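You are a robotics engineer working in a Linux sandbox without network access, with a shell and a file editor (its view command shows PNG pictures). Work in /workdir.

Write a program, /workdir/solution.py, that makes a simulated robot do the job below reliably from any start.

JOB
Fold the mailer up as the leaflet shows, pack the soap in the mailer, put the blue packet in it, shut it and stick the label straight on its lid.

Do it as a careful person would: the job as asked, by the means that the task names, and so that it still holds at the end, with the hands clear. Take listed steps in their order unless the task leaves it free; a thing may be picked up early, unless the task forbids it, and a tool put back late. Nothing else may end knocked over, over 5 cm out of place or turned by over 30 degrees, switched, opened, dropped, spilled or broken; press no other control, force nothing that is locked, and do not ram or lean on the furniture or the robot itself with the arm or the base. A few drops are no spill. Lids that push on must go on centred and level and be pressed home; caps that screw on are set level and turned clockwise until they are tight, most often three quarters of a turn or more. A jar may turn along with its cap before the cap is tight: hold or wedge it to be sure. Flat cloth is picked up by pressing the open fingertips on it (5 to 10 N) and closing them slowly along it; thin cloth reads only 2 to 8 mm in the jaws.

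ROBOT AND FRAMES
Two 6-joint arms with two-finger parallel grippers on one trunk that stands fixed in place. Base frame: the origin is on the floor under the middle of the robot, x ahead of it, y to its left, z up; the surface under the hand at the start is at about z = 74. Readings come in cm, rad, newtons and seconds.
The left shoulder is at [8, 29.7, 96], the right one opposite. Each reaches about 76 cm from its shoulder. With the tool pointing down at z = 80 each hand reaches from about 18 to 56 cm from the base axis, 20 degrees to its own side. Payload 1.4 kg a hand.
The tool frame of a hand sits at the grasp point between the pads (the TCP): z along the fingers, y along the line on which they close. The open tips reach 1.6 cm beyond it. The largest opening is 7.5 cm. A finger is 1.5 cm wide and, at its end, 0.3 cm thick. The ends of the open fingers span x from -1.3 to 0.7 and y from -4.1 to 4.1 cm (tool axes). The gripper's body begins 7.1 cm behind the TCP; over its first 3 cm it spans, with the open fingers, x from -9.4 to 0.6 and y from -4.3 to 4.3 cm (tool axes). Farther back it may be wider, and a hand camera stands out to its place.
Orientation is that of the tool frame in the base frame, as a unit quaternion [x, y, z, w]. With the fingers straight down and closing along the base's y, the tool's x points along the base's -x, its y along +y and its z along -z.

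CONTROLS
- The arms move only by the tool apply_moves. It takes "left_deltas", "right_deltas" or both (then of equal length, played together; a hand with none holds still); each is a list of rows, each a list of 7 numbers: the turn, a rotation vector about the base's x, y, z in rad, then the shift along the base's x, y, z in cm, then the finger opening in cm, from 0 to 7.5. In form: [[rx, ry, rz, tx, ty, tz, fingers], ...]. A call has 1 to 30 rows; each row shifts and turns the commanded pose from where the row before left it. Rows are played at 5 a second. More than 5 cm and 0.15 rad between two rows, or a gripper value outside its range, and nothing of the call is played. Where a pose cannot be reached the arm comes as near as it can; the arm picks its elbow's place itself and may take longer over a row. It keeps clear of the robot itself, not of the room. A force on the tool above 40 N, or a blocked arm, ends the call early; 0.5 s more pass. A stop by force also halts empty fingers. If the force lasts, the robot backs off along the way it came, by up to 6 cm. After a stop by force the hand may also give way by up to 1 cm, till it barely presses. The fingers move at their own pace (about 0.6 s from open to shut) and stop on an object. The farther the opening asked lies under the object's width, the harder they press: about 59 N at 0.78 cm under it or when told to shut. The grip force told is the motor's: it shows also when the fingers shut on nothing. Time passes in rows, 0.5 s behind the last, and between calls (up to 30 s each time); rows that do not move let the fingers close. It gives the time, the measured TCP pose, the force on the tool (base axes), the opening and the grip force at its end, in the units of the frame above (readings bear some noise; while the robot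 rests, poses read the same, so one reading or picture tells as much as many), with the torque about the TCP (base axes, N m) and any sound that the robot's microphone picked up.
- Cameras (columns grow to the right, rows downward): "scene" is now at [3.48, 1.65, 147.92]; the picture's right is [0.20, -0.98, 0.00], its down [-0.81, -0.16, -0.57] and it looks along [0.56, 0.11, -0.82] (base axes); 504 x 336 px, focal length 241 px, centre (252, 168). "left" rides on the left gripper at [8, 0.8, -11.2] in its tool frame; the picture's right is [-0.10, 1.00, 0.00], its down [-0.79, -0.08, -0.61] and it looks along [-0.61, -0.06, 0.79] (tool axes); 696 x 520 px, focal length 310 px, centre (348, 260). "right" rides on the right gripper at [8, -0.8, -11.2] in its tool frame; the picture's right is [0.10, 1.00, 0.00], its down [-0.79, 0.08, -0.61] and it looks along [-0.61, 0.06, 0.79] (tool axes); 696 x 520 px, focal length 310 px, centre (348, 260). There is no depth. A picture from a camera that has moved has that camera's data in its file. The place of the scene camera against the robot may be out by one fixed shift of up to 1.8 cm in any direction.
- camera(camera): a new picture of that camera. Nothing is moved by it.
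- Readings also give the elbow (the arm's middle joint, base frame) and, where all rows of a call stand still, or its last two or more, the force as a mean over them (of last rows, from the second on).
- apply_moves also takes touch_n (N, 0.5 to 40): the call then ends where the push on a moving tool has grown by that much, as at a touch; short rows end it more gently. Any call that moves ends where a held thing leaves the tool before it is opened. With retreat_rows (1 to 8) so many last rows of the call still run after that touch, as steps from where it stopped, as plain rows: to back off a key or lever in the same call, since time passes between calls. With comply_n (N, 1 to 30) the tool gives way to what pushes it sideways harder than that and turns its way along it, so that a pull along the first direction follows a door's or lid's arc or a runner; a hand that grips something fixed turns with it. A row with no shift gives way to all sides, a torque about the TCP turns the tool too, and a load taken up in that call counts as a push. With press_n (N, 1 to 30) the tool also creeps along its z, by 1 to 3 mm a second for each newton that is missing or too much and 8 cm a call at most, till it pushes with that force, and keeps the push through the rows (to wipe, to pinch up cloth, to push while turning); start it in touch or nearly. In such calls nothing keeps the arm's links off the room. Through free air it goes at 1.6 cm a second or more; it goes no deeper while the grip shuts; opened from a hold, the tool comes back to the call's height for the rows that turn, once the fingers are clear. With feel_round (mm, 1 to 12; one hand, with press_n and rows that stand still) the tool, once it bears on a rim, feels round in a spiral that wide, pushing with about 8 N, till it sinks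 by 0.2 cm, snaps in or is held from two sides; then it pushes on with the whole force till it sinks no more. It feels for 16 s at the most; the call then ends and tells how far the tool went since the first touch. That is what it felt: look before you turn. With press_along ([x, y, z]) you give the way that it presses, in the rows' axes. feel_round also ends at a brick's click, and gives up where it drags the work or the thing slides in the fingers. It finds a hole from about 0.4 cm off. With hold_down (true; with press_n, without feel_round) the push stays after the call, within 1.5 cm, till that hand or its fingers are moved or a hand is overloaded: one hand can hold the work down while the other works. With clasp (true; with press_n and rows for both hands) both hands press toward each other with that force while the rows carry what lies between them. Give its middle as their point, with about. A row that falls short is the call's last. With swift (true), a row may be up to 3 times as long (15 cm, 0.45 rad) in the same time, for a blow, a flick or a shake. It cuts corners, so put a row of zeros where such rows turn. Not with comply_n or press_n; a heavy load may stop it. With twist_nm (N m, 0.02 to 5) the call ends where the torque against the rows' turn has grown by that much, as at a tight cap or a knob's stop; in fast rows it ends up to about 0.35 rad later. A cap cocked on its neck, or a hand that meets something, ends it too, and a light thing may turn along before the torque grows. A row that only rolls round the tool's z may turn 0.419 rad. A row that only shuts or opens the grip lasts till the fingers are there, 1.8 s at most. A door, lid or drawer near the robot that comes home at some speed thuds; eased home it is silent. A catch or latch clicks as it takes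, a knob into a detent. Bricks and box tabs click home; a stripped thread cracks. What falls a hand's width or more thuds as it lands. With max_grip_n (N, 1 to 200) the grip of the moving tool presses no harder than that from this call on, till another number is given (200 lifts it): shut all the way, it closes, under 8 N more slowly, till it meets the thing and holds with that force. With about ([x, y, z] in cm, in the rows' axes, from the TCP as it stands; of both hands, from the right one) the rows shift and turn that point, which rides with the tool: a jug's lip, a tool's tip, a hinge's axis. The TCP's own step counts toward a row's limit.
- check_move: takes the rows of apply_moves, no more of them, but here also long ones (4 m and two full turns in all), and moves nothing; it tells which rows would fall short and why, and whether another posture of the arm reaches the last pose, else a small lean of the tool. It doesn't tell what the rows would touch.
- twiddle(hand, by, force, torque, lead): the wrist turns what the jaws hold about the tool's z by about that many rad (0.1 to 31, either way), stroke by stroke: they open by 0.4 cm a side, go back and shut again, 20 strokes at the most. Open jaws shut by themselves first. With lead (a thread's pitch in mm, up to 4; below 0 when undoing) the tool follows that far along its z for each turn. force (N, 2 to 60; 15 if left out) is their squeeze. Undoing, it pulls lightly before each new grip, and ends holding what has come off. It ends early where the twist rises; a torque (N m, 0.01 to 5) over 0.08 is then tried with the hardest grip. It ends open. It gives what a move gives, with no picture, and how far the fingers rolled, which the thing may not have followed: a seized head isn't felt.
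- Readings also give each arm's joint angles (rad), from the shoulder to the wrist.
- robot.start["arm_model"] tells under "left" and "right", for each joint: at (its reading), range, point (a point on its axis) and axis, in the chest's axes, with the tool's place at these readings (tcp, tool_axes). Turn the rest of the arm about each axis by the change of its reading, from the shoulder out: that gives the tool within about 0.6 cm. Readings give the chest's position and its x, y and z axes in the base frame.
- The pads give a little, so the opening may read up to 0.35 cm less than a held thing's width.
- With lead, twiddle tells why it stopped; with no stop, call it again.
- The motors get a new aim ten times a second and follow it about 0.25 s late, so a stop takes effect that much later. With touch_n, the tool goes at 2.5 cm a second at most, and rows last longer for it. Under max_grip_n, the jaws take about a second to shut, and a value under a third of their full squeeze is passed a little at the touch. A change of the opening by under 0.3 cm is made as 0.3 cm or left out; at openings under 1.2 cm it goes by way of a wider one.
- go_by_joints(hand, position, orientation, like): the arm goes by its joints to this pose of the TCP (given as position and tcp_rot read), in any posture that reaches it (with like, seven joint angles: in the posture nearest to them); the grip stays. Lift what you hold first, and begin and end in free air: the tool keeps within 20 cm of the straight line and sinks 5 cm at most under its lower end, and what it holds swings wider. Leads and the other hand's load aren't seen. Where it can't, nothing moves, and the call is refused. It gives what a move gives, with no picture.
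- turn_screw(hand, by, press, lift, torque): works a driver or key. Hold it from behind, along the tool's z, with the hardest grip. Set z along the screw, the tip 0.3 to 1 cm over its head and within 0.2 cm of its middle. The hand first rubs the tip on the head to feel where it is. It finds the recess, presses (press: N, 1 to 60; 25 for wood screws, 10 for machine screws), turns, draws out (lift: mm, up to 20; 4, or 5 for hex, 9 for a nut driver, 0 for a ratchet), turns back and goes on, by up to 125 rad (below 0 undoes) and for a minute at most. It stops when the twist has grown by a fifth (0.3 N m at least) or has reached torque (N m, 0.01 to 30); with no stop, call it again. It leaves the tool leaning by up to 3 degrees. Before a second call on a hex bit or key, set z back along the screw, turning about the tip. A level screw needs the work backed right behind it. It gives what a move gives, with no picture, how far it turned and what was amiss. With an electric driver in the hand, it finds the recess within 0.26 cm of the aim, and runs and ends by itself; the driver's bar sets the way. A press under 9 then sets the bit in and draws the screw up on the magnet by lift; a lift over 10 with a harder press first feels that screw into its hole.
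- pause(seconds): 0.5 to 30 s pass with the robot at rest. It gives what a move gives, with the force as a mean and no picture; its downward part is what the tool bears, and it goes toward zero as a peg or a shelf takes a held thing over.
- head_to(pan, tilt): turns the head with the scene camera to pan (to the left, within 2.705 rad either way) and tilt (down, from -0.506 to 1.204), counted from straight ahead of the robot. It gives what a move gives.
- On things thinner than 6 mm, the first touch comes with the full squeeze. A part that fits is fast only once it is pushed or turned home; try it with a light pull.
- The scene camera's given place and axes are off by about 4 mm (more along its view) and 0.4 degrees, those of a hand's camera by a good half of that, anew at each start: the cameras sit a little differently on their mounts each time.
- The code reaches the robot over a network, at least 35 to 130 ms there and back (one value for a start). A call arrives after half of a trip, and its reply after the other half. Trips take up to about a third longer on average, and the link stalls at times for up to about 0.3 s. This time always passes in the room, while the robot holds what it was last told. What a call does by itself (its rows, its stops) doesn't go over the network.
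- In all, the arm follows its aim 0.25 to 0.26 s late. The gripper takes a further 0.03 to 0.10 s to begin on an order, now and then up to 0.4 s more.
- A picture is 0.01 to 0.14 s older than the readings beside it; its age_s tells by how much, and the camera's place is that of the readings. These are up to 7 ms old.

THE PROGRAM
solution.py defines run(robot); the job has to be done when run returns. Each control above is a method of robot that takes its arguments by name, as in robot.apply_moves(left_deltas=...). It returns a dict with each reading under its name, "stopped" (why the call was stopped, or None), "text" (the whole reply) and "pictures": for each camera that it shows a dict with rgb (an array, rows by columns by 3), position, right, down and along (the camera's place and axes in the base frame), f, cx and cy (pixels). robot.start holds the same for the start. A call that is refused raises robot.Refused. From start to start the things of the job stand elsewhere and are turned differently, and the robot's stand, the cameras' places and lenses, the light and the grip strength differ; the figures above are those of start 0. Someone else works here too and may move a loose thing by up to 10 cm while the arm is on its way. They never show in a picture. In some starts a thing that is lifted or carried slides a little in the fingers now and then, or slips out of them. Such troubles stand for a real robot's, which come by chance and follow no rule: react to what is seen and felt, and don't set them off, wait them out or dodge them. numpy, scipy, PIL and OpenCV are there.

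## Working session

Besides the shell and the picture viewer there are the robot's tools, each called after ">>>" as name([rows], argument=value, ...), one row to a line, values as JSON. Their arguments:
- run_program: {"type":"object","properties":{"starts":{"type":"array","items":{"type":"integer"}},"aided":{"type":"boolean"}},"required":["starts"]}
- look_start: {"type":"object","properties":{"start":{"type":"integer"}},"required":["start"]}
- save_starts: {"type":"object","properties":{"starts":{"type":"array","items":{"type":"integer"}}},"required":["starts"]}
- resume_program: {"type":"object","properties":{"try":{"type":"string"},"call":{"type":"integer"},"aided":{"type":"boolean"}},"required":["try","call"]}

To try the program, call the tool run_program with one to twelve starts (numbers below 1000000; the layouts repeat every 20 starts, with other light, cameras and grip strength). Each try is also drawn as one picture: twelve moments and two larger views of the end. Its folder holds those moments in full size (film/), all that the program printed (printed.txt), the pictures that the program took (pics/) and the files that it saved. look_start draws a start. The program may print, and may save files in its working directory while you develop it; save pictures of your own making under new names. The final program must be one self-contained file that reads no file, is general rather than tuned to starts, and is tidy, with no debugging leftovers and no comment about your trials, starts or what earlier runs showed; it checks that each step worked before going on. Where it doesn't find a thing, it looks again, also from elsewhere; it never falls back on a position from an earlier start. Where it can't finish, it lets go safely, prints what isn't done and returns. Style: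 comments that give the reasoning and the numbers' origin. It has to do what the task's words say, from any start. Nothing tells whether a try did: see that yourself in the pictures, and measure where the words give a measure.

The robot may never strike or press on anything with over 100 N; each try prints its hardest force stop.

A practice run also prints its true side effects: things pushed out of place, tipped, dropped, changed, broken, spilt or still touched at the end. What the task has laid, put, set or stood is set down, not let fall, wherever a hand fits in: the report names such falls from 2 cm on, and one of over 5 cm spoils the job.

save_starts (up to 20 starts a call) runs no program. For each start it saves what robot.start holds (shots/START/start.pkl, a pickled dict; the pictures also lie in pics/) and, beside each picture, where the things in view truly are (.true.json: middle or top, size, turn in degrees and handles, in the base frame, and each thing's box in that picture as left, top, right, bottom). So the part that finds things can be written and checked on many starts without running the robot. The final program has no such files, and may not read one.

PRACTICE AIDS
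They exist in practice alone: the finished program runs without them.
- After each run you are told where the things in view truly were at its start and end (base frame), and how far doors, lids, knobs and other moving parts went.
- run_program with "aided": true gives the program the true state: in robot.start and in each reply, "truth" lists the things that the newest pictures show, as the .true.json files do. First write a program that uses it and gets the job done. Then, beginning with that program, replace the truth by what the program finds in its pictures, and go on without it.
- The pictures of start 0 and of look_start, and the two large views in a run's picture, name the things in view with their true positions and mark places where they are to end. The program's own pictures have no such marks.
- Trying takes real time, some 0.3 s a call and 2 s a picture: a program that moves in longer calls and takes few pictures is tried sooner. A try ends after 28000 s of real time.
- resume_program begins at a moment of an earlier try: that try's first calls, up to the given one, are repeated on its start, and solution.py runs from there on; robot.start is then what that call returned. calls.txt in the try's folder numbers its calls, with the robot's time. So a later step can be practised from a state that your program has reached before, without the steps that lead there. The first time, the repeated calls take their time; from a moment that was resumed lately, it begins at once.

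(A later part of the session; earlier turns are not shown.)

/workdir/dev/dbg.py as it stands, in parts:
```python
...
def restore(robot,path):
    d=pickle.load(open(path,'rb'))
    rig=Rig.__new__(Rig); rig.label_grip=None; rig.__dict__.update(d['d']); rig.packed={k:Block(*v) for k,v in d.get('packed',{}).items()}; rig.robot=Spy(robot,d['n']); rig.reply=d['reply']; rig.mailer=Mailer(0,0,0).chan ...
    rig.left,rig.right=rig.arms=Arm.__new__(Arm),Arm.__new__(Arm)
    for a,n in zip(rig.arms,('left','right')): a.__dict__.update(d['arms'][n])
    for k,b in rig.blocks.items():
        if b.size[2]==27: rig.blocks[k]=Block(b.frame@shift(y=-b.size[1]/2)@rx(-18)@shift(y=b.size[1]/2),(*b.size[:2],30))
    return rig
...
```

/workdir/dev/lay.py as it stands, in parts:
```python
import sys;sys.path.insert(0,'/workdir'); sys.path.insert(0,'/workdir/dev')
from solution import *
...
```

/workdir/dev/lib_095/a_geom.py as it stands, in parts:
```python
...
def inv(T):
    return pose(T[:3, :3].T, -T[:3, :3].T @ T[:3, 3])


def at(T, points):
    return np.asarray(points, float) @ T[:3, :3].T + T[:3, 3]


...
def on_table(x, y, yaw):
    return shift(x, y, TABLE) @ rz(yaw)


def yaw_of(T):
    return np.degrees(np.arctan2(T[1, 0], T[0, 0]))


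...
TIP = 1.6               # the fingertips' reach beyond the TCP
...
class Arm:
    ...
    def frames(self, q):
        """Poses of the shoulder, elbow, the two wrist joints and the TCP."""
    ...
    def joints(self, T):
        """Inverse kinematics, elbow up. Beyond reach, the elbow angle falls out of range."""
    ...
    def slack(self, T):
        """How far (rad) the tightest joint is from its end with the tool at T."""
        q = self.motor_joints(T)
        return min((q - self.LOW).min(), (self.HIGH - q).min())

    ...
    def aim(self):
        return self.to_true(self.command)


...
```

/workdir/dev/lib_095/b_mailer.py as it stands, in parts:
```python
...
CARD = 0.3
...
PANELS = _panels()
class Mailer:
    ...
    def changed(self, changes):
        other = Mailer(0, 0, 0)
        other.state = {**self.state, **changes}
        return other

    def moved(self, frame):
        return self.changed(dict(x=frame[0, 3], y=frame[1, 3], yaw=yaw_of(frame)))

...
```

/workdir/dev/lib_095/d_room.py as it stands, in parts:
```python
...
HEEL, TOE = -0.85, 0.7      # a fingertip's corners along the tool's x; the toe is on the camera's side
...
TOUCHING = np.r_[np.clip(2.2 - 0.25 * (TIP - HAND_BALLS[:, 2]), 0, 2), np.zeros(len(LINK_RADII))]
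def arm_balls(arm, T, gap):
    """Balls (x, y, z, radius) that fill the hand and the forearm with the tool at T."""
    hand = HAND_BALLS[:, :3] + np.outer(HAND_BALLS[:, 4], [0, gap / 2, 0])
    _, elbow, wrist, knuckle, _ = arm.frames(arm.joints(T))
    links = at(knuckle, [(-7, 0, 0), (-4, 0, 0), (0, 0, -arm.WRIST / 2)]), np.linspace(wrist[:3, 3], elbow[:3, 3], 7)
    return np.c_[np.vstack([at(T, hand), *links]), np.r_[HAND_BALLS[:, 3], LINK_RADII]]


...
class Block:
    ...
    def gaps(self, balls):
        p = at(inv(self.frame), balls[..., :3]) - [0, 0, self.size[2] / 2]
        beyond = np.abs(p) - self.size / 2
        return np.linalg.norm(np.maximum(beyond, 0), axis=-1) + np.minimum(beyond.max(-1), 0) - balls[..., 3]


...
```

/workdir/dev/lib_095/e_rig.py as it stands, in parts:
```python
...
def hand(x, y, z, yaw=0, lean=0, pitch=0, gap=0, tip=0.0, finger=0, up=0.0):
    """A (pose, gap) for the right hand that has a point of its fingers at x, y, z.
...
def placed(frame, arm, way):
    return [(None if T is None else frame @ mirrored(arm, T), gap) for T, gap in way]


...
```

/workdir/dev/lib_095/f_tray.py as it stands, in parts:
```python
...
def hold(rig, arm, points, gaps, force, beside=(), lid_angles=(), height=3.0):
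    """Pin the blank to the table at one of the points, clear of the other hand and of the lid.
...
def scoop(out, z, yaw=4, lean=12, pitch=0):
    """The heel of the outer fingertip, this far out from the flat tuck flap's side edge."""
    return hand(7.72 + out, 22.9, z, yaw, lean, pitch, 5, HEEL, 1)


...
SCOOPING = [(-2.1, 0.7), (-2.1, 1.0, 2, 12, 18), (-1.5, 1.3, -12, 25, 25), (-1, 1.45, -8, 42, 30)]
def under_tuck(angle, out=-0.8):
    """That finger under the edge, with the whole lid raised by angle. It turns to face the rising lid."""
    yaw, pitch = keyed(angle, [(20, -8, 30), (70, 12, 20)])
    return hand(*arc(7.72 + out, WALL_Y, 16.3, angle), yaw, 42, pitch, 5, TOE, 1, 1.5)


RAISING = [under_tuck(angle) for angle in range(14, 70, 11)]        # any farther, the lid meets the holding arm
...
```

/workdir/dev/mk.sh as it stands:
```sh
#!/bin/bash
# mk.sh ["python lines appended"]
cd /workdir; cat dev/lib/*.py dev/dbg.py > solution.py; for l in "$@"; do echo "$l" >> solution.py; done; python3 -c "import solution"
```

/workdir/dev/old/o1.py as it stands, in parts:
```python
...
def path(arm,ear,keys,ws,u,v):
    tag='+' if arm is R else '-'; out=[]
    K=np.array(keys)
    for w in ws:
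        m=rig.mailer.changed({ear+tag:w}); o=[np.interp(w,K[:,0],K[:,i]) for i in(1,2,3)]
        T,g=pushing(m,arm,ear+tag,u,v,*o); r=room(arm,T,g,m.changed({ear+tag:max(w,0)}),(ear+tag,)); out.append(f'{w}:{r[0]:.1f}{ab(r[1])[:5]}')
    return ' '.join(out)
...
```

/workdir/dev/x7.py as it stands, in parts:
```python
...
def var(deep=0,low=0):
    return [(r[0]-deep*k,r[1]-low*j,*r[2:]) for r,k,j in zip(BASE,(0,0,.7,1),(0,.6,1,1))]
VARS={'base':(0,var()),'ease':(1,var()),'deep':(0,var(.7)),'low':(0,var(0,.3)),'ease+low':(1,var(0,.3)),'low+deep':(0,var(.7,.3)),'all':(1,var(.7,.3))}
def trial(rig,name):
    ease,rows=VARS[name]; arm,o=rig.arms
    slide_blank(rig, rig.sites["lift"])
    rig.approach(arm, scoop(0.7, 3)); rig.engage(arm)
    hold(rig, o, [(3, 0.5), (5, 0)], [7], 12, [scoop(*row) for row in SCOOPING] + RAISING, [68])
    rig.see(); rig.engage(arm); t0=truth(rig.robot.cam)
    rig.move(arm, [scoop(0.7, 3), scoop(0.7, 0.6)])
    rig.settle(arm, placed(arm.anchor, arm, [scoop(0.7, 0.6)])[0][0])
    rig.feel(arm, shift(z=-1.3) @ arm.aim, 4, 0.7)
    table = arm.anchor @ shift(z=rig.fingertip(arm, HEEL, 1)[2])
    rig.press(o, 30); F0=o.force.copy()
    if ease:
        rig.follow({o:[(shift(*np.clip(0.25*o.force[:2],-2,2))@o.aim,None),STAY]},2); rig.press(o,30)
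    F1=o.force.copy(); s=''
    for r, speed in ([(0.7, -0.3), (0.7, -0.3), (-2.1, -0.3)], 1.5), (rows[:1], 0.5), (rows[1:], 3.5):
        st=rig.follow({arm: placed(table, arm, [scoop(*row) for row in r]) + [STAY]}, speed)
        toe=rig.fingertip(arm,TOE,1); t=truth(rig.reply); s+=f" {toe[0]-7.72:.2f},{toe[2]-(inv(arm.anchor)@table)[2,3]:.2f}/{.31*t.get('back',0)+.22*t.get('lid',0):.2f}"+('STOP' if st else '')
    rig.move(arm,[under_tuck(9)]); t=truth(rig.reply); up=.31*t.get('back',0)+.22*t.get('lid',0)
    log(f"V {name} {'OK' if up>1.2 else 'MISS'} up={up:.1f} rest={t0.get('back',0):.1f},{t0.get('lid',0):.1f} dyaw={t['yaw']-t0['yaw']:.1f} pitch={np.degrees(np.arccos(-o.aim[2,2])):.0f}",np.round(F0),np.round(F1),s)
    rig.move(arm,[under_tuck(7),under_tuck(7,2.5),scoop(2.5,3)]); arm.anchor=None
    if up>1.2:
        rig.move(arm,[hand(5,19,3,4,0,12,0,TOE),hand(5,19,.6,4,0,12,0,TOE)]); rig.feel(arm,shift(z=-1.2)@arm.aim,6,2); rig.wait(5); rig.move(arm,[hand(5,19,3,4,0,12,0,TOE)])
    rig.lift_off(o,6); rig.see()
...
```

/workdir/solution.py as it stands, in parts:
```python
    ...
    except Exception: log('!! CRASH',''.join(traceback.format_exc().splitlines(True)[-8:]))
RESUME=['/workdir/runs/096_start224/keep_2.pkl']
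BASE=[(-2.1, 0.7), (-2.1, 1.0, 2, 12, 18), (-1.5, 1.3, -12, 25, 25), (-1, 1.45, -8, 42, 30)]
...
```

```bash
cd /workdir; dev/lg 224 0-9 200 | grep -a "^V \|!!"
```

```text
V ease MISS up=1.1 rest=0.0,-0.0 dyaw=-1.3 pitch=26 [-5. -8. 29.] [-6. -6. 28.]  -0.21,-0.09/0.00 -0.56,0.47/0.44 -0.78,0.12/0.48
V deep MISS up=0.0 rest=-0.0,0.2 dyaw=-4.4 pitch=26 [-7. -7. 31.] [-7. -7. 31.]  -0.37,-0.04/0.00 -0.20,0.08/0.00STOP -2.68,0.96/0.00
V low MISS up=0.9 rest=0.0,-0.0 dyaw=-2.2 pitch=26 [-7. -9. 30.] [-7. -9. 30.]  -0.22,-0.25/0.00 -0.58,0.29/0.41 -0.79,-0.03/0.39
V ease+low MISS up=1.2 rest=-0.0,0.3 dyaw=-1.9 pitch=26 [-8. -8. 30.] [-4. -5. 29.]  -0.07,-0.13/0.04 -0.50,0.28/0.28 -0.90,0.04/0.58
V low+deep MISS up=0.0 rest=-0.0,0.4 dyaw=-5.2 pitch=26 [-7. -9. 30.] [-7. -9. 30.]  -0.13,-0.09/0.07 0.05,-0.01/0.07STOP -2.58,0.64/0.00
V all MISS up=0.0 rest=0.0,-0.0 dyaw=-6.4 pitch=31 [-6. -8. 30.] [-4. -7. 28.]  -0.15,-0.08/0.00 0.06,0.01/0.00STOP -2.74,0.63/0.00
V base MISS up=0.0 rest=0.0,0.0 dyaw=-4.1 pitch=26 [-6. -8. 31.] [-6. -8. 31.]  -0.11,-0.08/0.00 -0.02,0.02/0.00STOP -1.73,0.80/0.00
```

```bash
cd /workdir; dev/mk.sh; cat > /tmp/t4.py <<'E'
import sys,glob; sys.path.insert(0,'/workdir/dev'); sys.path.insert(0,'/workdir')
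from vv import *
class Rb: start={}; Refused=Exception
def rooms(rig,arm,T,gap,m,others):
    balls=arm_balls(arm,T,gap); r={'slack':10*arm.slack(T)-.8}
    for name,g in rig.gaps(arm,balls,m,others).items():
        al=TOUCHING if name in PANELS or name=='table' else -0.8*(name in rig.blocks); r[name]=(g+al).min()
    k=min(r,key=r.get); return min(r[k],2),k
for f,site in (('096_start224',(35,9.3,-68)),('096_start224',(34,9,-64)),('096_start215',(33.5,5,-60)),('096_start215',(34.3,5,-65))):
    rig=restore(Rb,f'runs/{f}/keep_2.pkl'); arm=rig.right; rig.mailer=rig.mailer.moved(on_table(*site)); fr=rig.mailer.frame; print(f,site)
    others=np.vstack([arm_balls(rig.left,T,g) for T,g in placed(fr,rig.left,[scoop(*r) for r in SCOOPING]+RAISING)])
    m=rig.mailer.changed(dict(back=68,rock=0))
    for pt in ((3,.5),(5,0),(3,-1.5),(0,-1.5),(5,-2)):
        out=[]
        for pitch in (6,12,19,26):
            c=[(*rooms(rig,arm,fr@hand(*pt,CARD,yaw,0,pitch,7,TOE)[0],7,m,others),yaw) for yaw in range(-180,180,15)]
            r,k,yaw=max(c); T=fr@hand(*pt,CARD,yaw,0,pitch,7,TOE)[0]; F=arm.frames(arm.joints(T)); v=F[3][:3,3]-at(T,[TOE,0,TIP])
            out.append(f'p{pitch}: {r:.1f} {k} y{yaw}')
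        print('  ',pt,' | '.join(out))
E
python3 /tmp/t4.py
```

```text
096_start224 (35, 9.3, -68)
   (3, 0.5) p6: 0.6 arm y-75 | p12: -0.7 arm y-75 | p19: 0.7 arm y45 | p26: 2.0 arm y30
   (5, 0) p6: 1.2 wing+ y-75 | p12: 1.2 arm y-75 | p19: 1.5 lid y30 | p26: 2.0 floor y75
   (3, -1.5) p6: 1.6 slack y-75 | p12: 0.9 arm y135 | p19: 2.0 arm y45 | p26: 2.0 floor y60
   (0, -1.5) p6: -0.1 arm y-75 | p12: -0.3 arm y-75 | p19: 0.4 arm y30 | p26: 2.0 arm y30
   (5, -2) p6: 2.0 arm y135 | p12: 2.0 floor y-60 | p19: 2.0 floor y120 | p26: 2.0 floor y120
096_start224 (34, 9, -64)
   (3, 0.5) p6: 0.7 lid y-75 | p12: -0.6 arm y-75 | p19: 0.7 arm y45 | p26: 2.0 arm y30
   (5, 0) p6: 1.2 wing+ y-75 | p12: 1.4 arm y-75 | p19: 1.5 lid y30 | p26: 2.0 floor y75
   (3, -1.5) p6: 1.9 arm y-75 | p12: 1.1 arm y135 | p19: 2.0 arm y45 | p26: 2.0 floor y60
   (0, -1.5) p6: -0.1 arm y-75 | p12: -0.3 arm y-75 | p19: 0.6 arm y30 | p26: 2.0 arm y30
   (5, -2) p6: 2.0 floor y-75 | p12: 2.0 floor y-45 | p19: 2.0 floor y120 | p26: 2.0 floor y120
096_start215 (33.5, 5, -60)
   (3, 0.5) p6: 0.7 tuck y-75 | p12: -0.0 arm y-90 | p19: 0.7 arm y45 | p26: 2.0 arm y30
   (5, 0) p6: 1.4 arm y-90 | p12: 1.6 wing+ y-75 | p19: 1.5 lid y30 | p26: 2.0 floor y75
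   (3, -1.5) p6: 2.0 floor y-75 | p12: 1.2 arm y-75 | p19: 2.0 arm y45 | p26: 2.0 floor y60
   (0, -1.5) p6: 0.6 slack y-90 | p12: -0.0 arm y-90 | p19: 0.6 arm y30 | p26: 2.0 arm y30
   (5, -2) p6: 2.0 floor y120 | p12: 2.0 floor y120 | p19: 2.0 trunk y-30 | p26: 2.0 floor y105
096_start215 (34.3, 5, -65)
   (3, 0.5) p6: 0.7 lid y-75 | p12: -0.2 arm y-90 | p19: 0.7 arm y45 | p26: 2.0 arm y30
   (5, 0) p6: 1.2 tuck y-75 | p12: 1.6 wing+ y-75 | p19: 1.5 lid y30 | p26: 2.0 floor y75
   (3, -1.5) p6: 2.0 floor y-75 | p12: 1.0 arm y-75 | p19: 2.0 arm y45 | p26: 2.0 floor y60
   (0, -1.5) p6: -0.1 arm y-75 | p12: -0.3 arm y-75 | p19: 0.6 arm y30 | p26: 2.0 arm y30
   (5, -2) p6: 2.0 floor y-75 | p12: 2.0 floor y-30 | p19: 2.0 floor y120 | p26: 2.0 floor y105
```

```bash
cd /workdir; python3 - <<'E'
s=open('dev/x7.py').read()
s=s.replace(s[s.index("VARS="):s.index("def trial(")],"""VARS={'5,0':((5,0),var()),'3,-1.5':((3,-1.5),var()),'5,-2':((5,-2),var()),'2,-3':((2,-3),var()),'3,-1.5low':((3,-1.5),var(0,.2)),'3,-1.5lowdeep':((3,-1.5),var(.5,.2))}
_pressing=pressing
def upright(frame,points,gap=0): return [(0,frame @ hand(x, y, CARD, yaw, 0, 12, gap, TOE)[0]) for x,y in points for yaw in range(-180,180,15)]
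""")
s=s.replace("ease,rows=VARS[name]; arm,o=rig.arms","global pressing; pt,rows=VARS[name]; arm,o=rig.arms; ease=0; pressing=_pressing")
s=s.replace("    hold(rig, o, [(3, 0.5), (5, 0)], [7]","    pressing=upright\n    hold(rig, o, [pt], [7]")
s=s.replace("under_tuck(9)","under_tuck(11)").replace("up>1.2","up>0.9").replace("pitch={np.degrees(np.arccos(-o.aim[2,2])):.0f}","hy={yaw_of(inv(arm.anchor)@o.aim):.0f}").replace("np.round(F0),np.round(F1),s","np.round(F0),s")
open('dev/x7.py','w').write(s)
E
dev/mk.sh "$(cat dev/x7.py)" "TRIES=1" "UNTIL=2"
```

```text
(no output)
```

>>> run_program(starts=[224,244,215,113,117,119], aided=true)

```text
start 224: the program ran to its end; ended at 544 s after 306 calls; force stops 0; side effects: none; picture: runs/100_start224/film.png
truly, at the start (base frame, cm): mailer middle [41.8, 13.7, 74.1], turned -76.0 degrees; soap middle [52.6, 47.2, 74.9], turned 104.0 degrees; mailer inside top [42.2, 13.8, 74.3], turned -76.0 degrees; blue packet middle [52.7, 35.8, 74.8], turned -166.0 degrees; label middle [41.9, -21.0, 81.5], turned -69.0 degrees; mailer right front ear middle [37.0, 1.0, 74.1], turned to -0.0 degrees (shut 90.0, open 0.0); mailer front wall middle [34.2, 11.9, 74.1], turned to 0.0 degrees (shut 90.0, open 0.0); mailer right outer wall middle [44.6, 2.1, 74.1], turned to -0.0 degrees (shut 90.0, open 0.0); mailer right wall top middle [45.3, -0.8, 74.1], turned to -0.0 degrees (shut 90.0, open 0.0); mailer right inner wall middle [46.0, -3.6, 74.1], turned to 0.0 degrees (shut 90.0, open 0.0); mailer left front ear middle [31.7, 22.9, 74.1], turned to -0.0 degrees (shut 90.0, open 0.0); mailer left inner wall middle [37.6, 31.1, 74.1], turned to -0.0 degrees (shut 90.0, open 0.0); mailer left wall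 top middle [38.3, 28.3, 74.1], turned to -0.0 degrees (shut 90.0, open 0.0); mailer left outer wall middle [39.0, 25.4, 74.1], turned to -0.0 degrees (shut 90.0, open 0.0); label feeder middle [46.1, -19.3, 77.7], turned -69.0 degrees; mailer right back ear middle [51.9, 4.6, 74.1], turned to 0.0 degrees (shut 90.0, open 0.0)
truly, at the end (base frame, cm): mailer middle [35.1, 8.7, 74.1], turned -70.0 degrees; mailer inside top [35.5, 8.9, 74.3], turned -70.0 degrees; blue packet middle [52.7, 35.8, 74.8], turned -166.0 degrees; mailer left lid wing middle [46.2, 23.5, 74.2], turned to 0.0 degrees (shut 90.0, open 0.0); mailer lid middle [49.6, 14.0, 74.1], turned to -0.0 degrees (shut 90.0, open 0.0); mailer front wall middle [27.8, 6.1, 74.2], turned to 0.1 degrees (shut 90.0, open 0.0); mailer right outer wall middle [39.2, -2.6, 74.2], turned to 0.0 degrees (shut 90.0, open 0.0); mailer back wall middle [42.4, 11.4, 74.2], turned to 0.0 degrees (shut 90.0, open 0.0); mailer right front ear middle [31.7, -4.4, 74.2], turned to 0.0 degrees (shut 90.0, open 0.0); mailer left back ear middle [38.4, 21.9, 74.2], turned to 0.0 degrees (shut 90.0, open 0.0); mailer right wall top middle [40.2, -5.4, 74.2], turned to 0.0 degrees (shut 90.0, open 0.0); mailer right back ear middle [46.1, 0.8, 74.2], turned to 0.0 degrees (shut 90.0, open 0.0); mailer right lid wing middle [53.1, 4.5, 74.2], turned to 0.0 degrees (shut 90.0, open 0.0); mailer left outer wall middle [31.0, 20.0, 74.2], turned to 0.1 degrees (shut 90.0, open 0.0); mailer right inner wall middle [41.2, -8.1, 74.2], turned to -0.0 degrees (shut 90.0, open 0.0); mailer left front ear middle [24.0, 16.7, 74.2], turned to 0.0 degrees (shut 90.0, open 0.0)
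truly, parts that move: mailer right front ear turns from 90 (shut) to 0 (open) degrees: -0 at the start, -0 to -0 on the way, 0 at the end; mailer front wall turns from 90 (shut) to 0 (open) degrees: 0 at the start, 0 to 0.1 on the way, 0.1 at the end; mailer right outer wall turns from 90 (shut) to 0 (open) degrees: -0 at the start, -0 to 0.1 on the way, 0 at the end; mailer right wall top turns from 90 (shut) to 0 (open) degrees: -0 at the start, -0 to 0.1 on the way, 0 at the end; mailer right inner wall turns from 90 (shut) to 0 (open) degrees: 0 at the start, 0 to 0 on the way, -0 at the end; mailer left front ear turns from 90 (shut) to 0 (open) degrees: -0 at the start, -0 to -0 on the way, 0 at the end; mailer left inner wall turns from 90 (shut) to 0 (open) degrees: -0 at the start, -0 to -0 on the way, -0 at the end; mailer left wall top turns from 90 (shut) to 0 (open) degrees: -0 at the start, -0 to -0 on the way, 0 at the end

start 244: the program ran to its end; ended at 508 s after 308 calls; force stops 0; side effects: none; picture: runs/100_start244/film.png
truly, at the start (base frame, cm): mailer middle [41.8, 13.7, 74.1], turned -76.0 degrees; soap middle [52.6, 47.2, 74.9], turned 104.0 degrees; mailer inside top [42.2, 13.8, 74.3], turned -76.0 degrees; blue packet middle [52.7, 35.8, 74.8], turned -166.0 degrees; label middle [41.9, -21.0, 81.5], turned -69.0 degrees; mailer right front ear middle [37.0, 1.0, 74.1], turned to -0.0 degrees (shut 90.0, open 0.0); mailer front wall middle [34.2, 11.9, 74.1], turned to 0.0 degrees (shut 90.0, open 0.0); mailer right outer wall middle [44.6, 2.1, 74.1], turned to -0.0 degrees (shut 90.0, open 0.0); mailer right wall top middle [45.3, -0.8, 74.1], turned to -0.0 degrees (shut 90.0, open 0.0); mailer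 right inner wall middle [46.0, -3.6, 74.1], turned to 0.0 degrees (shut 90.0, open 0.0); folded red t-shirt middle [46.9, 70.5, 77.1], turned -89.0 degrees; label feeder middle [46.1, -19.3, 77.7], turned -69.0 degrees; mailer left front ear middle [31.7, 22.9, 74.1], turned to -0.0 degrees (shut 90.0, open 0.0); folded red t-shirt middle [47.2, 71.0, 75.0], turned -91.0 degrees; mailer right back ear middle [51.9, 4.6, 74.1], turned to 0.0 degrees (shut 90.0, open 0.0); mailer back wall middle [49.4, 15.6, 74.1], turned to -0.0 degrees (shut 90.0, open 0.0)
truly, at the end (base frame, cm): mailer middle [34.5, 8.5, 74.1], turned -67.0 degrees; mailer inside top [34.9, 8.7, 74.3], turned -67.0 degrees; blue packet middle [52.7, 35.8, 74.8], turned -166.0 degrees; mailer left lid wing middle [44.9, 23.9, 74.2], turned to 0.0 degrees (shut 90.0, open 0.0); mailer tuck flap middle [55.4, 17.4, 74.2], turned to 0.0 degrees (shut 90.0, open 0.0); mailer lid middle [48.7, 14.5, 74.1], turned to -0.0 degrees (shut 90.0, open 0.0); mailer front wall middle [27.3, 5.5, 74.2], turned to 0.0 degrees (shut 90.0, open 0.0); mailer right outer wall middle [39.1, -2.5, 74.1], turned to -0.0 degrees (shut 90.0, open 0.0); mailer right front ear middle [31.8, -4.8, 74.2], turned to 0.0 degrees (shut 90.0, open 0.0); mailer back wall middle [41.7, 11.6, 74.2], turned to 0.0 degrees (shut 90.0, open 0.0); mailer left back ear middle [37.2, 21.9, 74.2], turned to 0.0 degrees (shut 90.0, open 0.0); mailer right wall top middle [40.3, -5.3, 74.2], turned to 0.0 degrees (shut 90.0, open 0.0); mailer right back ear middle [45.9, 1.2, 74.2], turned to 0.0 degrees (shut 90.0, open 0.0); mailer left front ear middle [23.1, 15.9, 74.2], turned to 0.0 degrees (shut 90.0, open 0.0); mailer right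 lid wing middle [52.7, 5.2, 74.2], turned to 0.0 degrees (shut 90.0, open 0.0); mailer left outer wall middle [29.8, 19.6, 74.2], turned to 0.0 degrees (shut 90.0, open 0.0)
truly, parts that move: mailer right front ear turns from 90 (shut) to 0 (open) degrees: -0 at the start, -0 to -0 on the way, 0 at the end; mailer front wall turns from 90 (shut) to 0 (open) degrees: 0 at the start, 0 to 0 on the way, 0 at the end; mailer right outer wall turns from 90 (shut) to 0 (open) degrees: -0 at the start, -0 to -0 on the way, -0 at the end; mailer right wall top turns from 90 (shut) to 0 (open) degrees: -0 at the start, -0 to 0.1 on the way, 0 at the end; mailer right inner wall turns from 90 (shut) to 0 (open) degrees: 0 at the start, 0 to 0 on the way, -0 at the end; mailer left front ear turns from 90 (shut) to 0 (open) degrees: -0 at the start, -0 to -0 on the way, 0 at the end; mailer right back ear turns from 90 (shut) to 0 (open) degrees: 0 at the start, 0 to 0 on the way, 0 at the end; mailer back wall turns from 90 (shut) to 0 (open) degrees: -0 at the start, -0 to 3.5 on the way, 0 at the end

start 215: the program ran to its end; ended at 570 s after 341 calls; force stops 0; side effects: none; picture: runs/100_start215/film.png
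truly, at the start (base frame, cm): mailer middle [32.3, -1.2, 74.1], turned -81.0 degrees; soap middle [47.5, 18.2, 74.9], turned -152.0 degrees; mailer inside top [32.7, -1.1, 74.3], turned -81.0 degrees; blue packet middle [36.8, 23.0, 74.8], turned 12.0 degrees; label middle [42.2, -24.4, 81.5], turned -114.0 degrees; mailer right outer wall middle [34.2, -13.0, 74.1], turned to -0.0 degrees (shut 90.0, open 0.0); mailer right front ear middle [26.6, -13.5, 74.1], turned to -0.0 degrees (shut 90.0, open 0.0); mailer right wall top middle [34.7, -15.9, 74.1], turned to -0.0 degrees (shut 90.0, open 0.0); mailer right inner wall middle [35.2, -18.8, 74.1], turned to 0.0 degrees (shut 90.0, open 0.0); mailer right back ear middle [41.7, -11.0, 74.1], turned to 0.0 degrees (shut 90.0, open 0.0); mailer front wall middle [24.6, -2.4, 74.1], turned to 0.0 degrees (shut 90.0, open 0.0); mailer left wall top middle [29.8, 13.6, 74.1], turned to -0.0 degrees (shut 90.0, open 0.0); mailer left outer wall middle [30.3, 10.7, 74.1], turned to -0.0 degrees (shut 90.0, open 0.0); mailer left inner wall middle [29.3, 16.5, 74.1], turned to -0.0 degrees (shut 90.0, open 0.0); mailer left back ear middle [38.0, 11.2, 74.1], turned to 0.0 degrees (shut 90.0, open 0.0); mailer back wall middle [40.0, 0.1, 74.1], turned to -0.0 degrees (shut 90.0, open 0.0)
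truly, at the end (base frame, cm): mailer middle [33.9, 7.4, 74.1], turned -63.0 degrees; soap middle [26.5, 40.9, 74.9], turned -90.0 degrees; mailer inside top [34.2, 7.6, 74.3], turned -63.0 degrees; blue packet middle [51.2, 38.7, 74.8], turned 1.0 degrees; mailer tuck flap middle [54.2, 17.6, 74.2], turned to 0.0 degrees (shut 90.0, open 0.0); mailer left lid wing middle [43.2, 23.4, 74.2], turned to 0.0 degrees (shut 90.0, open 0.0); mailer lid middle [47.7, 14.3, 74.2], turned to -0.0 degrees (shut 90.0, open 0.0); mailer right outer wall middle [39.2, -3.3, 74.2], turned to 0.0 degrees (shut 90.0, open 0.0); mailer back wall middle [40.9, 10.9, 74.2], turned to 0.0 degrees (shut 90.0, open 0.0); mailer front wall middle [26.9, 3.9, 74.2], turned to 0.0 degrees (shut 90.0, open 0.0); mailer right back ear middle [45.7, 0.8, 74.2], turned to 0.0 degrees (shut 90.0, open 0.0); mailer right front ear middle [32.0, -6.0, 74.2], turned to 0.0 degrees (shut 90.0, open 0.0); mailer right wall top middle [40.6, -6.0, 74.2], turned to 0.0 degrees (shut 90.0, open 0.0); mailer left back ear middle [35.7, 20.9, 74.2], turned to 0.0 degrees (shut 90.0, open 0.0); mailer right inner wall middle [41.9, -8.6, 74.2], turned to 0.0 degrees (shut 90.0, open 0.0); mailer right lid wing middle [52.3, 5.3, 74.2], turned to 0.0 degrees (shut 90.0, open 0.0)
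truly, parts that move: mailer right outer wall turns from 90 (shut) to 0 (open) degrees: -0 at the start, -0 to -0 on the way, 0 at the end; mailer right front ear turns from 90 (shut) to 0 (open) degrees: -0 at the start, -0 to -0 on the way, 0 at the end; mailer right wall top turns from 90 (shut) to 0 (open) degrees: -0 at the start, -0 to -0 on the way, 0 at the end; mailer right inner wall turns from 90 (shut) to 0 (open) degrees: 0 at the start, 0 to 0 on the way, 0 at the end; mailer right back ear turns from 90 (shut) to 0 (open) degrees: 0 at the start, 0 to 0 on the way, 0 at the end; mailer front wall turns from 90 (shut) to 0 (open) degrees: 0 at the start, 0 to 0 on the way, 0 at the end; mailer left wall top turns from 90 (shut) to 0 (open) degrees: -0 at the start, -0 to -0 on the way, -0 at the end; mailer left outer wall turns from 90 (shut) to 0 (open) degrees: -0 at the start, -0 to -0 on the way, 0 at the end

start 113: the program ran to its end; ended at 458 s after 280 calls; force stops 1, the hardest at 41 N; side effects: none; picture: runs/100_start113/film.png
truly, at the start (base frame, cm): mailer middle [37.9, 12.6, 74.1], turned -71.0 degrees; soap middle [28.6, 44.7, 74.9], turned -161.0 degrees; mailer inside top [38.2, 12.8, 74.3], turned -71.0 degrees; blue packet middle [45.7, 39.8, 74.8], turned -179.0 degrees; label middle [32.6, -28.8, 81.5], turned -79.0 degrees; label feeder middle [37.1, -27.9, 77.7], turned -79.0 degrees; mailer left wall top middle [32.9, 26.8, 74.1], turned to -0.0 degrees (shut 90.0, open 0.0); mailer left inner wall middle [31.9, 29.5, 74.1], turned to -0.0 degrees (shut 90.0, open 0.0); mailer left outer wall middle [33.9, 23.9, 74.1], turned to -0.0 degrees (shut 90.0, open 0.0); mailer left front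 ear middle [26.9, 20.7, 74.1], turned to -0.0 degrees (shut 90.0, open 0.0); mailer left back ear middle [41.4, 25.7, 74.1], turned to 0.0 degrees (shut 90.0, open 0.0); mailer front wall middle [30.5, 10.1, 74.1], turned to 0.0 degrees (shut 90.0, open 0.0); mailer back wall middle [45.2, 15.2, 74.1], turned to -0.0 degrees (shut 90.0, open 0.0); mailer left lid wing middle [49.2, 27.3, 74.1], turned to 0.0 degrees (shut 90.0, open 0.0); mailer lid middle [52.4, 17.7, 74.1], turned to -0.0 degrees (shut 90.0, open 0.0); bottle cap middle [38.7, -65.5, 75.1], turned 90.0 degrees
truly, at the end (base frame, cm): mailer middle [34.1, 5.8, 74.1], turned -63.0 degrees; mailer inside top [34.5, 6.0, 74.3], turned -63.0 degrees; blue packet middle [45.7, 39.8, 74.8], turned -179.0 degrees; label middle [32.6, -28.8, 81.5], turned -79.0 degrees; mailer left lid wing middle [43.4, 21.8, 74.2], turned to 0.0 degrees (shut 90.0, open 0.0); mailer tuck flap middle [54.4, 16.1, 74.2], turned to 0.0 degrees (shut 90.0, open 0.0); mailer lid middle [47.9, 12.8, 74.1], turned to -0.0 degrees (shut 90.0, open 0.0); mailer front wall middle [27.2, 2.4, 74.2], turned to 0.0 degrees (shut 90.0, open 0.0); mailer right outer wall middle [39.5, -4.9, 74.2], turned to 0.0 degrees (shut 90.0, open 0.0); mailer back wall middle [41.1, 9.4, 74.2], turned to 0.0 degrees (shut 90.0, open 0.0); mailer right front ear middle [32.3, -7.6, 74.2], turned to 0.0 degrees (shut 90.0, open 0.0); mailer left back ear middle [35.9, 19.3, 74.2], turned to 0.0 degrees (shut 90.0, open 0.0); mailer right wall top middle [40.8, -7.5, 74.2], turned to 0.1 degrees (shut 90.0, open 0.0); mailer right back ear middle [46.0, -0.7, 74.2], turned to 0.0 degrees (shut 90.0, open 0.0); mailer right inner wall middle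 [42.1, -10.1, 74.2], turned to -0.0 degrees (shut 90.0, open 0.0); mailer right lid wing middle [52.5, 3.8, 74.2], turned to 0.0 degrees (shut 90.0, open 0.0)
truly, parts that move: mailer left wall top turns from 90 (shut) to 0 (open) degrees: -0 at the start, -0 to -0 on the way, -0 at the end; mailer left inner wall turns from 90 (shut) to 0 (open) degrees: -0 at the start, -0 to -0 on the way, -0 at the end; mailer left outer wall turns from 90 (shut) to 0 (open) degrees: -0 at the start, -0 to -0 on the way, 0 at the end; mailer left front ear turns from 90 (shut) to 0 (open) degrees: -0 at the start, -0 to -0 on the way, 0 at the end; mailer left back ear turns from 90 (shut) to 0 (open) degrees: 0 at the start, 0 to 0 on the way, 0 at the end; mailer front wall turns from 90 (shut) to 0 (open) degrees: 0 at the start, 0 to 0 on the way, 0 at the end; mailer back wall turns from 90 (shut) to 0 (open) degrees: -0 at the start, -0 to 3.9 on the way, 0 at the end; mailer left lid wing turns from 90 (shut) to 0 (open) degrees: 0 at the start, 0 to 0 on the way, 0 at the end

start 117: the program ran to its end; ended at 586 s after 355 calls; force stops 0; side effects: none; picture: runs/100_start117/film.png
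truly, at the start (base frame, cm): mailer middle [29.0, 12.3, 74.1], turned -71.0 degrees; soap middle [48.9, 42.1, 74.9], turned -27.0 degrees; mailer inside top [29.4, 12.4, 74.3], turned -71.0 degrees; blue packet middle [38.9, 35.6, 74.8], turned -82.0 degrees; label middle [36.7, -18.0, 81.5], turned -58.0 degrees; mailer right front ear middle [25.4, -0.8, 74.1], turned to -0.0 degrees (shut 90.0, open 0.0); mailer right wall top middle [33.8, -1.9, 74.1], turned to -0.0 degrees (shut 90.0, open 0.0); mailer right outer wall middle [32.9, 0.9, 74.1], turned to -0.0 degrees (shut 90.0, open 0.0); mailer right inner wall middle [34.8, -4.7, 74.1], turned to 0.0 degrees (shut 90.0, open 0.0); mailer left back ear middle [32.7, 25.3, 74.1], turned to 0.0 degrees (shut 90.0, open 0.0); mailer left inner wall middle [23.3, 29.2, 74.1], turned to -0.0 degrees (shut 90.0, open 0.0); mailer left lid wing middle [40.5, 26.8, 74.1], turned to 0.0 degrees (shut 90.0, open 0.0); mailer left wall top middle [24.2, 26.5, 74.1], turned to -0.0 degrees (shut 90.0, open 0.0); label feeder middle [40.6, -15.6, 77.7], turned -58.0 degrees; mailer right back ear middle [39.9, 4.1, 74.1], turned to 0.0 degrees (shut 90.0, open 0.0); mailer left outer wall middle [25.2, 23.6, 74.1], turned to -0.0 degrees (shut 90.0, open 0.0)
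truly, at the end (base frame, cm): mailer middle [31.2, 15.4, 74.1], turned -55.0 degrees; soap middle [32.2, 47.7, 74.9], turned -45.0 degrees; mailer inside top [31.6, 15.6, 74.3], turned -55.0 degrees; blue packet middle [45.9, 52.8, 74.8], turned -134.0 degrees; mailer left lid wing middle [38.1, 32.6, 74.2], turned to 0.0 degrees (shut 90.0, open 0.0); mailer tuck flap middle [49.8, 28.5, 74.2], turned to 0.0 degrees (shut 90.0, open 0.0); mailer lid middle [43.9, 24.3, 74.2], turned to -0.0 degrees (shut 90.0, open 0.0); mailer front wall middle [24.9, 10.9, 74.2], turned to 0.0 degrees (shut 90.0, open 0.0); mailer right front ear middle [31.4, 1.8, 74.2], turned to 0.0 degrees (shut 90.0, open 0.0); mailer right outer wall middle [38.2, 5.6, 74.1], turned to -0.0 degrees (shut 90.0, open 0.0); mailer back wall middle [37.6, 19.9, 74.2], turned to 0.0 degrees (shut 90.0, open 0.0); mailer left back ear middle [31.0, 29.0, 74.2], turned to 0.0 degrees (shut 90.0, open 0.0); mailer right wall top middle [39.9, 3.1, 74.2], turned to 0.0 degrees (shut 90.0, open 0.0); mailer left front ear middle [18.5, 20.1, 74.2], turned to 0.0 degrees (shut 90.0, open 0.0); mailer left outer wall middle [24.3, 25.2, 74.2], turned to 0.0 degrees (shut 90.0, open 0.0); mailer right lid wing middle [49.8, 16.0, 74.2], turned to 0.0 degrees (shut 90.0, open 0.0)
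truly, parts that move: mailer right front ear turns from 90 (shut) to 0 (open) degrees: -0 at the start, -0 to -0 on the way, 0 at the end; mailer right wall top turns from 90 (shut) to 0 (open) degrees: -0 at the start, -0 to -0 on the way, 0 at the end; mailer right outer wall turns from 90 (shut) to 0 (open) degrees: -0 at the start, -0 to -0 on the way, -0 at the end; mailer right inner wall turns from 90 (shut) to 0 (open) degrees: 0 at the start, 0 to 0 on the way, -0 at the end; mailer left back ear turns from 90 (shut) to 0 (open) degrees: 0 at the start, 0 to 0 on the way, 0 at the end; mailer left inner wall turns from 90 (shut) to 0 (open) degrees: -0 at the start, -0 to -0 on the way, -0 at the end; mailer left lid wing turns from 90 (shut) to 0 (open) degrees: 0 at the start, 0 to 0 on the way, 0 at the end; mailer left wall top turns from 90 (shut) to 0 (open) degrees: -0 at the start, -0 to -0 on the way, -0 at the end

start 119: the program ran to its end; ended at 648 s after 364 calls; force stops 0; side effects: none; picture: runs/100_start119/film.png
truly, at the start (base frame, cm): mailer middle [37.3, -0.3, 74.1], turned -142.0 degrees; soap middle [53.5, 24.1, 74.9], turned 136.0 degrees; mailer inside top [37.6, -0.7, 74.3], turned -142.0 degrees; blue packet middle [31.6, 21.1, 74.8], turned 125.0 degrees; label middle [33.5, -31.4, 81.5], turned -70.0 degrees; mailer right wall top middle [25.5, -9.5, 74.1], turned to -0.0 degrees (shut 90.0, open 0.0); mailer right outer wall middle [27.8, -7.7, 74.1], turned to -0.0 degrees (shut 90.0, open 0.0); mailer right inner wall middle [23.2, -11.3, 74.1], turned to 0.0 degrees (shut 90.0, open 0.0); mailer front wall middle [32.6, 5.8, 74.1], turned to 0.0 degrees (shut 90.0, open 0.0); mailer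 right front ear middle [23.8, -1.1, 74.1], turned to -0.0 degrees (shut 90.0, open 0.0); mailer right back ear middle [33.1, -13.3, 74.1], turned to 0.0 degrees (shut 90.0, open 0.0); mailer left front ear middle [41.5, 12.6, 74.1], turned to -0.0 degrees (shut 90.0, open 0.0); mailer back wall middle [42.1, -6.5, 74.1], turned to -0.0 degrees (shut 90.0, open 0.0); mailer left outer wall middle [46.8, 7.0, 74.1], turned to -0.0 degrees (shut 90.0, open 0.0); mailer right lid wing middle [38.8, -18.8, 74.1], turned to 0.0 degrees (shut 90.0, open 0.0); mailer left wall top middle [49.2, 8.8, 74.1], turned to -0.0 degrees (shut 90.0, open 0.0)
truly, at the end (base frame, cm): mailer middle [35.2, 4.7, 74.1], turned -65.0 degrees; soap middle [39.7, 41.1, 74.9], turned 135.0 degrees; mailer inside top [35.6, 4.8, 74.3], turned -65.0 degrees; blue packet middle [28.6, 36.3, 74.8], turned 0.0 degrees; label middle [33.5, -31.4, 81.5], turned -70.0 degrees; mailer tuck flap middle [55.8, 14.2, 74.2], turned to 0.0 degrees (shut 90.0, open 0.0); mailer left lid wing middle [45.0, 20.4, 74.2], turned to 0.0 degrees (shut 90.0, open 0.0); mailer lid middle [49.2, 11.2, 74.2], turned to -0.0 degrees (shut 90.0, open 0.0); mailer right outer wall middle [40.2, -6.2, 74.1], turned to -0.0 degrees (shut 90.0, open 0.0); mailer front wall middle [28.1, 1.4, 74.2], turned to 0.1 degrees (shut 90.0, open 0.0); mailer back wall middle [42.3, 8.0, 74.2], turned to 0.0 degrees (shut 90.0, open 0.0); mailer right front ear middle [32.9, -8.7, 74.2], turned to 0.0 degrees (shut 90.0, open 0.0); mailer right back ear middle [46.8, -2.3, 74.2], turned to 0.0 degrees (shut 90.0, open 0.0); mailer right wall top middle [41.5, -8.9, 74.2], turned to 0.1 degrees (shut 90.0, open 0.0); mailer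 left back ear middle [37.4, 18.1, 74.2], turned to 0.0 degrees (shut 90.0, open 0.0); mailer right inner wall middle [42.7, -11.6, 74.2], turned to -0.0 degrees (shut 90.0, open 0.0)
truly, parts that move: mailer right wall top turns from 90 (shut) to 0 (open) degrees: -0 at the start, -0 to 0.1 on the way, 0.1 at the end; mailer right outer wall turns from 90 (shut) to 0 (open) degrees: -0 at the start, -0 to -0 on the way, -0 at the end; mailer right inner wall turns from 90 (shut) to 0 (open) degrees: 0 at the start, 0 to 0 on the way, -0 at the end; mailer front wall turns from 90 (shut) to 0 (open) degrees: 0 at the start, 0 to 0.1 on the way, 0.1 at the end; mailer right front ear turns from 90 (shut) to 0 (open) degrees: -0 at the start, -0 to -0 on the way, 0 at the end; mailer right back ear turns from 90 (shut) to 0 (open) degrees: 0 at the start, 0 to 0 on the way, 0 at the end; mailer left front ear turns from 90 (shut) to 0 (open) degrees: -0 at the start, -0 to -0 on the way, 0 at the end; mailer back wall turns from 90 (shut) to 0 (open) degrees: -0 at the start, -0 to 5.3 on the way, 0 at the end
```

```bash
cd /workdir; for s in 224 244 215 113 117 119; do echo $s; dev/lg $s 0-9 200 | grep -a "^V \|!! [CT]" | sort; done
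```

```text
224
V 2,-3 OK up=1.8 rest=0.0,-0.0 dyaw=-0.8 hy=-150 [ 0. -2. 28.]  -0.29,-0.07/-0.00 -0.44,0.42/0.36 -0.78,0.12/0.54
V 3,-1.5 OK up=1.6 rest=0.0,-0.0 dyaw=-0.7 hy=44 [-3. -4. 28.]  -0.39,-0.08/0.00 -0.60,0.36/0.25 -0.77,0.11/0.49
V 3,-1.5low OK up=1.7 rest=0.0,-0.0 dyaw=-1.0 hy=46 [-2. -2. 28.]  -0.25,-0.08/0.00 -0.59,0.35/0.25 -0.81,0.10/0.53
V 3,-1.5lowdeep OK up=1.9 rest=-0.0,0.0 dyaw=-1.8 hy=46 [-4. -5. 28.]  -0.18,-0.12/0.00 -0.40,0.31/0.25 -1.16,0.05/0.52
V 5,-2 OK up=1.7 rest=-0.0,0.0 dyaw=-0.3 hy=-150 [-2. -4. 29.]  -0.49,-0.08/0.00 -0.56,0.53/0.53 -0.85,0.11/0.61
V 5,0 OK up=1.7 rest=0.0,-0.0 dyaw=-0.4 hy=-165 [-4. -4. 28.]  -0.51,-0.10/0.00 -0.61,0.45/0.44 -0.85,0.13/0.58
244
V 2,-3 OK up=1.1 rest=-0.0,0.0 dyaw=-0.1 hy=-150 [-3. -5. 28.]  -0.19,-0.07/0.00 -0.34,0.26/0.20 -0.54,0.03/0.48
V 3,-1.5 OK up=1.3 rest=0.0,-0.0 dyaw=-0.4 hy=46 [-3. -4. 28.]  -0.29,-0.21/0.00 -0.35,0.41/0.49 -0.54,0.03/0.49
V 3,-1.5low OK up=1.3 rest=0.0,-0.0 dyaw=-0.8 hy=45 [-4. -3. 28.]  -0.29,-0.06/0.00 -0.52,0.38/0.30 -0.76,0.03/0.46
V 3,-1.5lowdeep OK up=1.6 rest=0.0,-0.0 dyaw=-1.1 hy=45 [-3. -5. 28.]  -0.26,-0.06/0.00 -0.39,0.39/0.30 -0.91,0.01/0.49
V 5,-2 OK up=1.4 rest=0.0,-0.0 dyaw=-0.6 hy=-150 [-3. -3. 28.]  -0.39,-0.09/0.00 -0.55,0.46/0.41 -0.72,0.08/0.42
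V 5,0 OK up=1.2 rest=-0.0,-0.0 dyaw=-0.3 hy=-165 [-4. -4. 28.]  0.02,-0.11/0.00 -0.52,0.30/0.25 -0.72,0.07/0.42
215
V 2,-3 OK up=1.9 rest=0.0,-0.0 dyaw=-1.0 hy=-164 [-4. -4. 28.]  0.03,-0.07/0.00 -0.15,0.28/0.25 -0.56,0.14/0.49
V 3,-1.5 OK up=2.0 rest=-0.0,0.0 dyaw=-0.7 hy=-165 [-0. -3. 29.]  -0.01,-0.10/0.00 -0.09,0.37/0.30 -0.44,0.15/0.58
V 3,-1.5low OK up=2.2 rest=-0.0,0.0 dyaw=-1.3 hy=-165 [-3. -4. 29.]  0.05,-0.09/0.00 -0.25,0.31/0.20 -0.67,0.11/0.58
V 3,-1.5lowdeep OK up=2.5 rest=0.0,-0.0 dyaw=-2.0 hy=-165 [-4. -6. 28.]  0.03,-0.09/0.00 -0.23,0.26/0.20 -0.97,0.10/0.55
V 5,-2 OK up=2.0 rest=0.0,-0.0 dyaw=-1.3 hy=-164 [-3. -3. 28.]  0.04,-0.16/0.00 -0.22,0.22/0.25 -0.62,0.03/0.60
V 5,0 OK up=2.0 rest=-0.0,0.0 dyaw=-1.4 hy=-164 [-4. -5. 28.]  0.11,-0.14/0.00 -0.15,0.40/0.44 -0.49,0.06/0.43
113
V 2,-3 OK up=1.2 rest=0.0,-0.0 dyaw=-0.2 hy=-165 [-3. -3. 29.]  0.29,-0.09/0.00 -0.35,0.34/0.30 -0.56,0.09/0.53
V 3,-1.5 OK up=1.3 rest=0.0,-0.0 dyaw=-0.3 hy=-164 [-3. -4. 29.]  -0.29,-0.06/0.00 -0.36,0.30/0.25 -0.51,0.11/0.52
V 3,-1.5low OK up=1.5 rest=0.0,-0.0 dyaw=-0.2 hy=-165 [-4. -5. 28.]  -0.07,-0.10/0.00 -0.43,0.27/0.25 -0.61,0.04/0.53
V 3,-1.5lowdeep OK up=1.8 rest=-0.0,0.0 dyaw=-1.6 hy=-165 [-3. -4. 29.]  -0.29,-0.06/0.00 -0.41,0.34/0.28 -0.47,0.12/0.43STOP
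V 5,-2 OK up=1.5 rest=-0.0,-0.0 dyaw=-0.6 hy=-165 [-1. -2. 28.]  -0.26,-0.07/-0.00 -0.40,0.35/0.34 -0.65,0.12/0.53
V 5,0 OK up=1.3 rest=-0.0,0.0 dyaw=-0.2 hy=-165 [-0. -1. 30.]  -0.37,-0.12/0.00 -0.45,0.28/0.30 -0.56,0.07/0.45
117
V 2,-3 OK up=1.6 rest=0.0,-0.0 dyaw=-0.6 hy=45 [-3. -5. 28.]  0.17,-0.13/0.00 -0.36,0.32/0.34 -0.63,0.15/0.48
V 3,-1.5 OK up=1.6 rest=0.0,-0.0 dyaw=-0.6 hy=45 [-3. -3. 28.]  -0.33,-0.10/0.00 -0.53,0.33/0.30 -0.76,0.14/0.42
V 3,-1.5low OK up=1.8 rest=0.0,-0.0 dyaw=-0.6 hy=-165 [-1. -2. 28.]  0.13,-0.09/0.00 -0.36,0.34/0.25 -0.64,0.17/0.52
V 3,-1.5lowdeep OK up=2.1 rest=0.0,-0.0 dyaw=-1.6 hy=-165 [ 1.  0. 29.]  0.30,-0.10/-0.00 -0.43,0.23/0.20 -1.22,0.20/0.46
V 5,-2 OK up=1.5 rest=0.0,-0.0 dyaw=-0.5 hy=-165 [-3. -5. 28.]  0.00,-0.12/0.00 -0.45,0.31/0.28 -0.69,0.20/0.42
V 5,0 OK up=1.9 rest=0.0,-0.0 dyaw=-1.6 hy=-165 [ 1.  1. 27.]  -0.45,-0.10/0.00 -0.88,0.46/0.41 -1.16,0.51/0.68
119
V 2,-3 OK up=2.1 rest=-0.0,-0.0 dyaw=-0.8 hy=-165 [-4. -4. 29.]  0.04,-0.06/0.00 -0.04,0.31/0.22 -0.49,0.06/0.63
V 3,-1.5 OK up=2.1 rest=0.0,-0.0 dyaw=-0.3 hy=45 [-4. -4. 28.]  -0.39,-0.06/0.00 -0.44,0.26/0.20 -0.73,0.05/0.58
V 3,-1.5low OK up=2.1 rest=0.0,-0.0 dyaw=-1.0 hy=-165 [-2. -3. 29.]  -0.01,-0.07/0.00 -0.17,0.28/0.25 -0.75,0.02/0.72
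V 3,-1.5lowdeep OK up=2.4 rest=0.0,-0.0 dyaw=-1.6 hy=44 [-3. -5. 29.]  -0.35,-0.10/0.00 -0.44,0.25/0.20 -1.23,0.03/0.55
V 5,-2 OK up=1.9 rest=0.0,-0.0 dyaw=-1.0 hy=-165 [-4. -6. 28.]  -0.04,-0.08/0.00 -0.28,0.33/0.25 -0.60,0.02/0.58
V 5,0 OK up=1.9 rest=-0.0,0.0 dyaw=-1.0 hy=-165 [-3. -4. 28.]  0.01,-0.12/0.00 -0.22,0.24/0.20 -0.60,0.02/0.61
```

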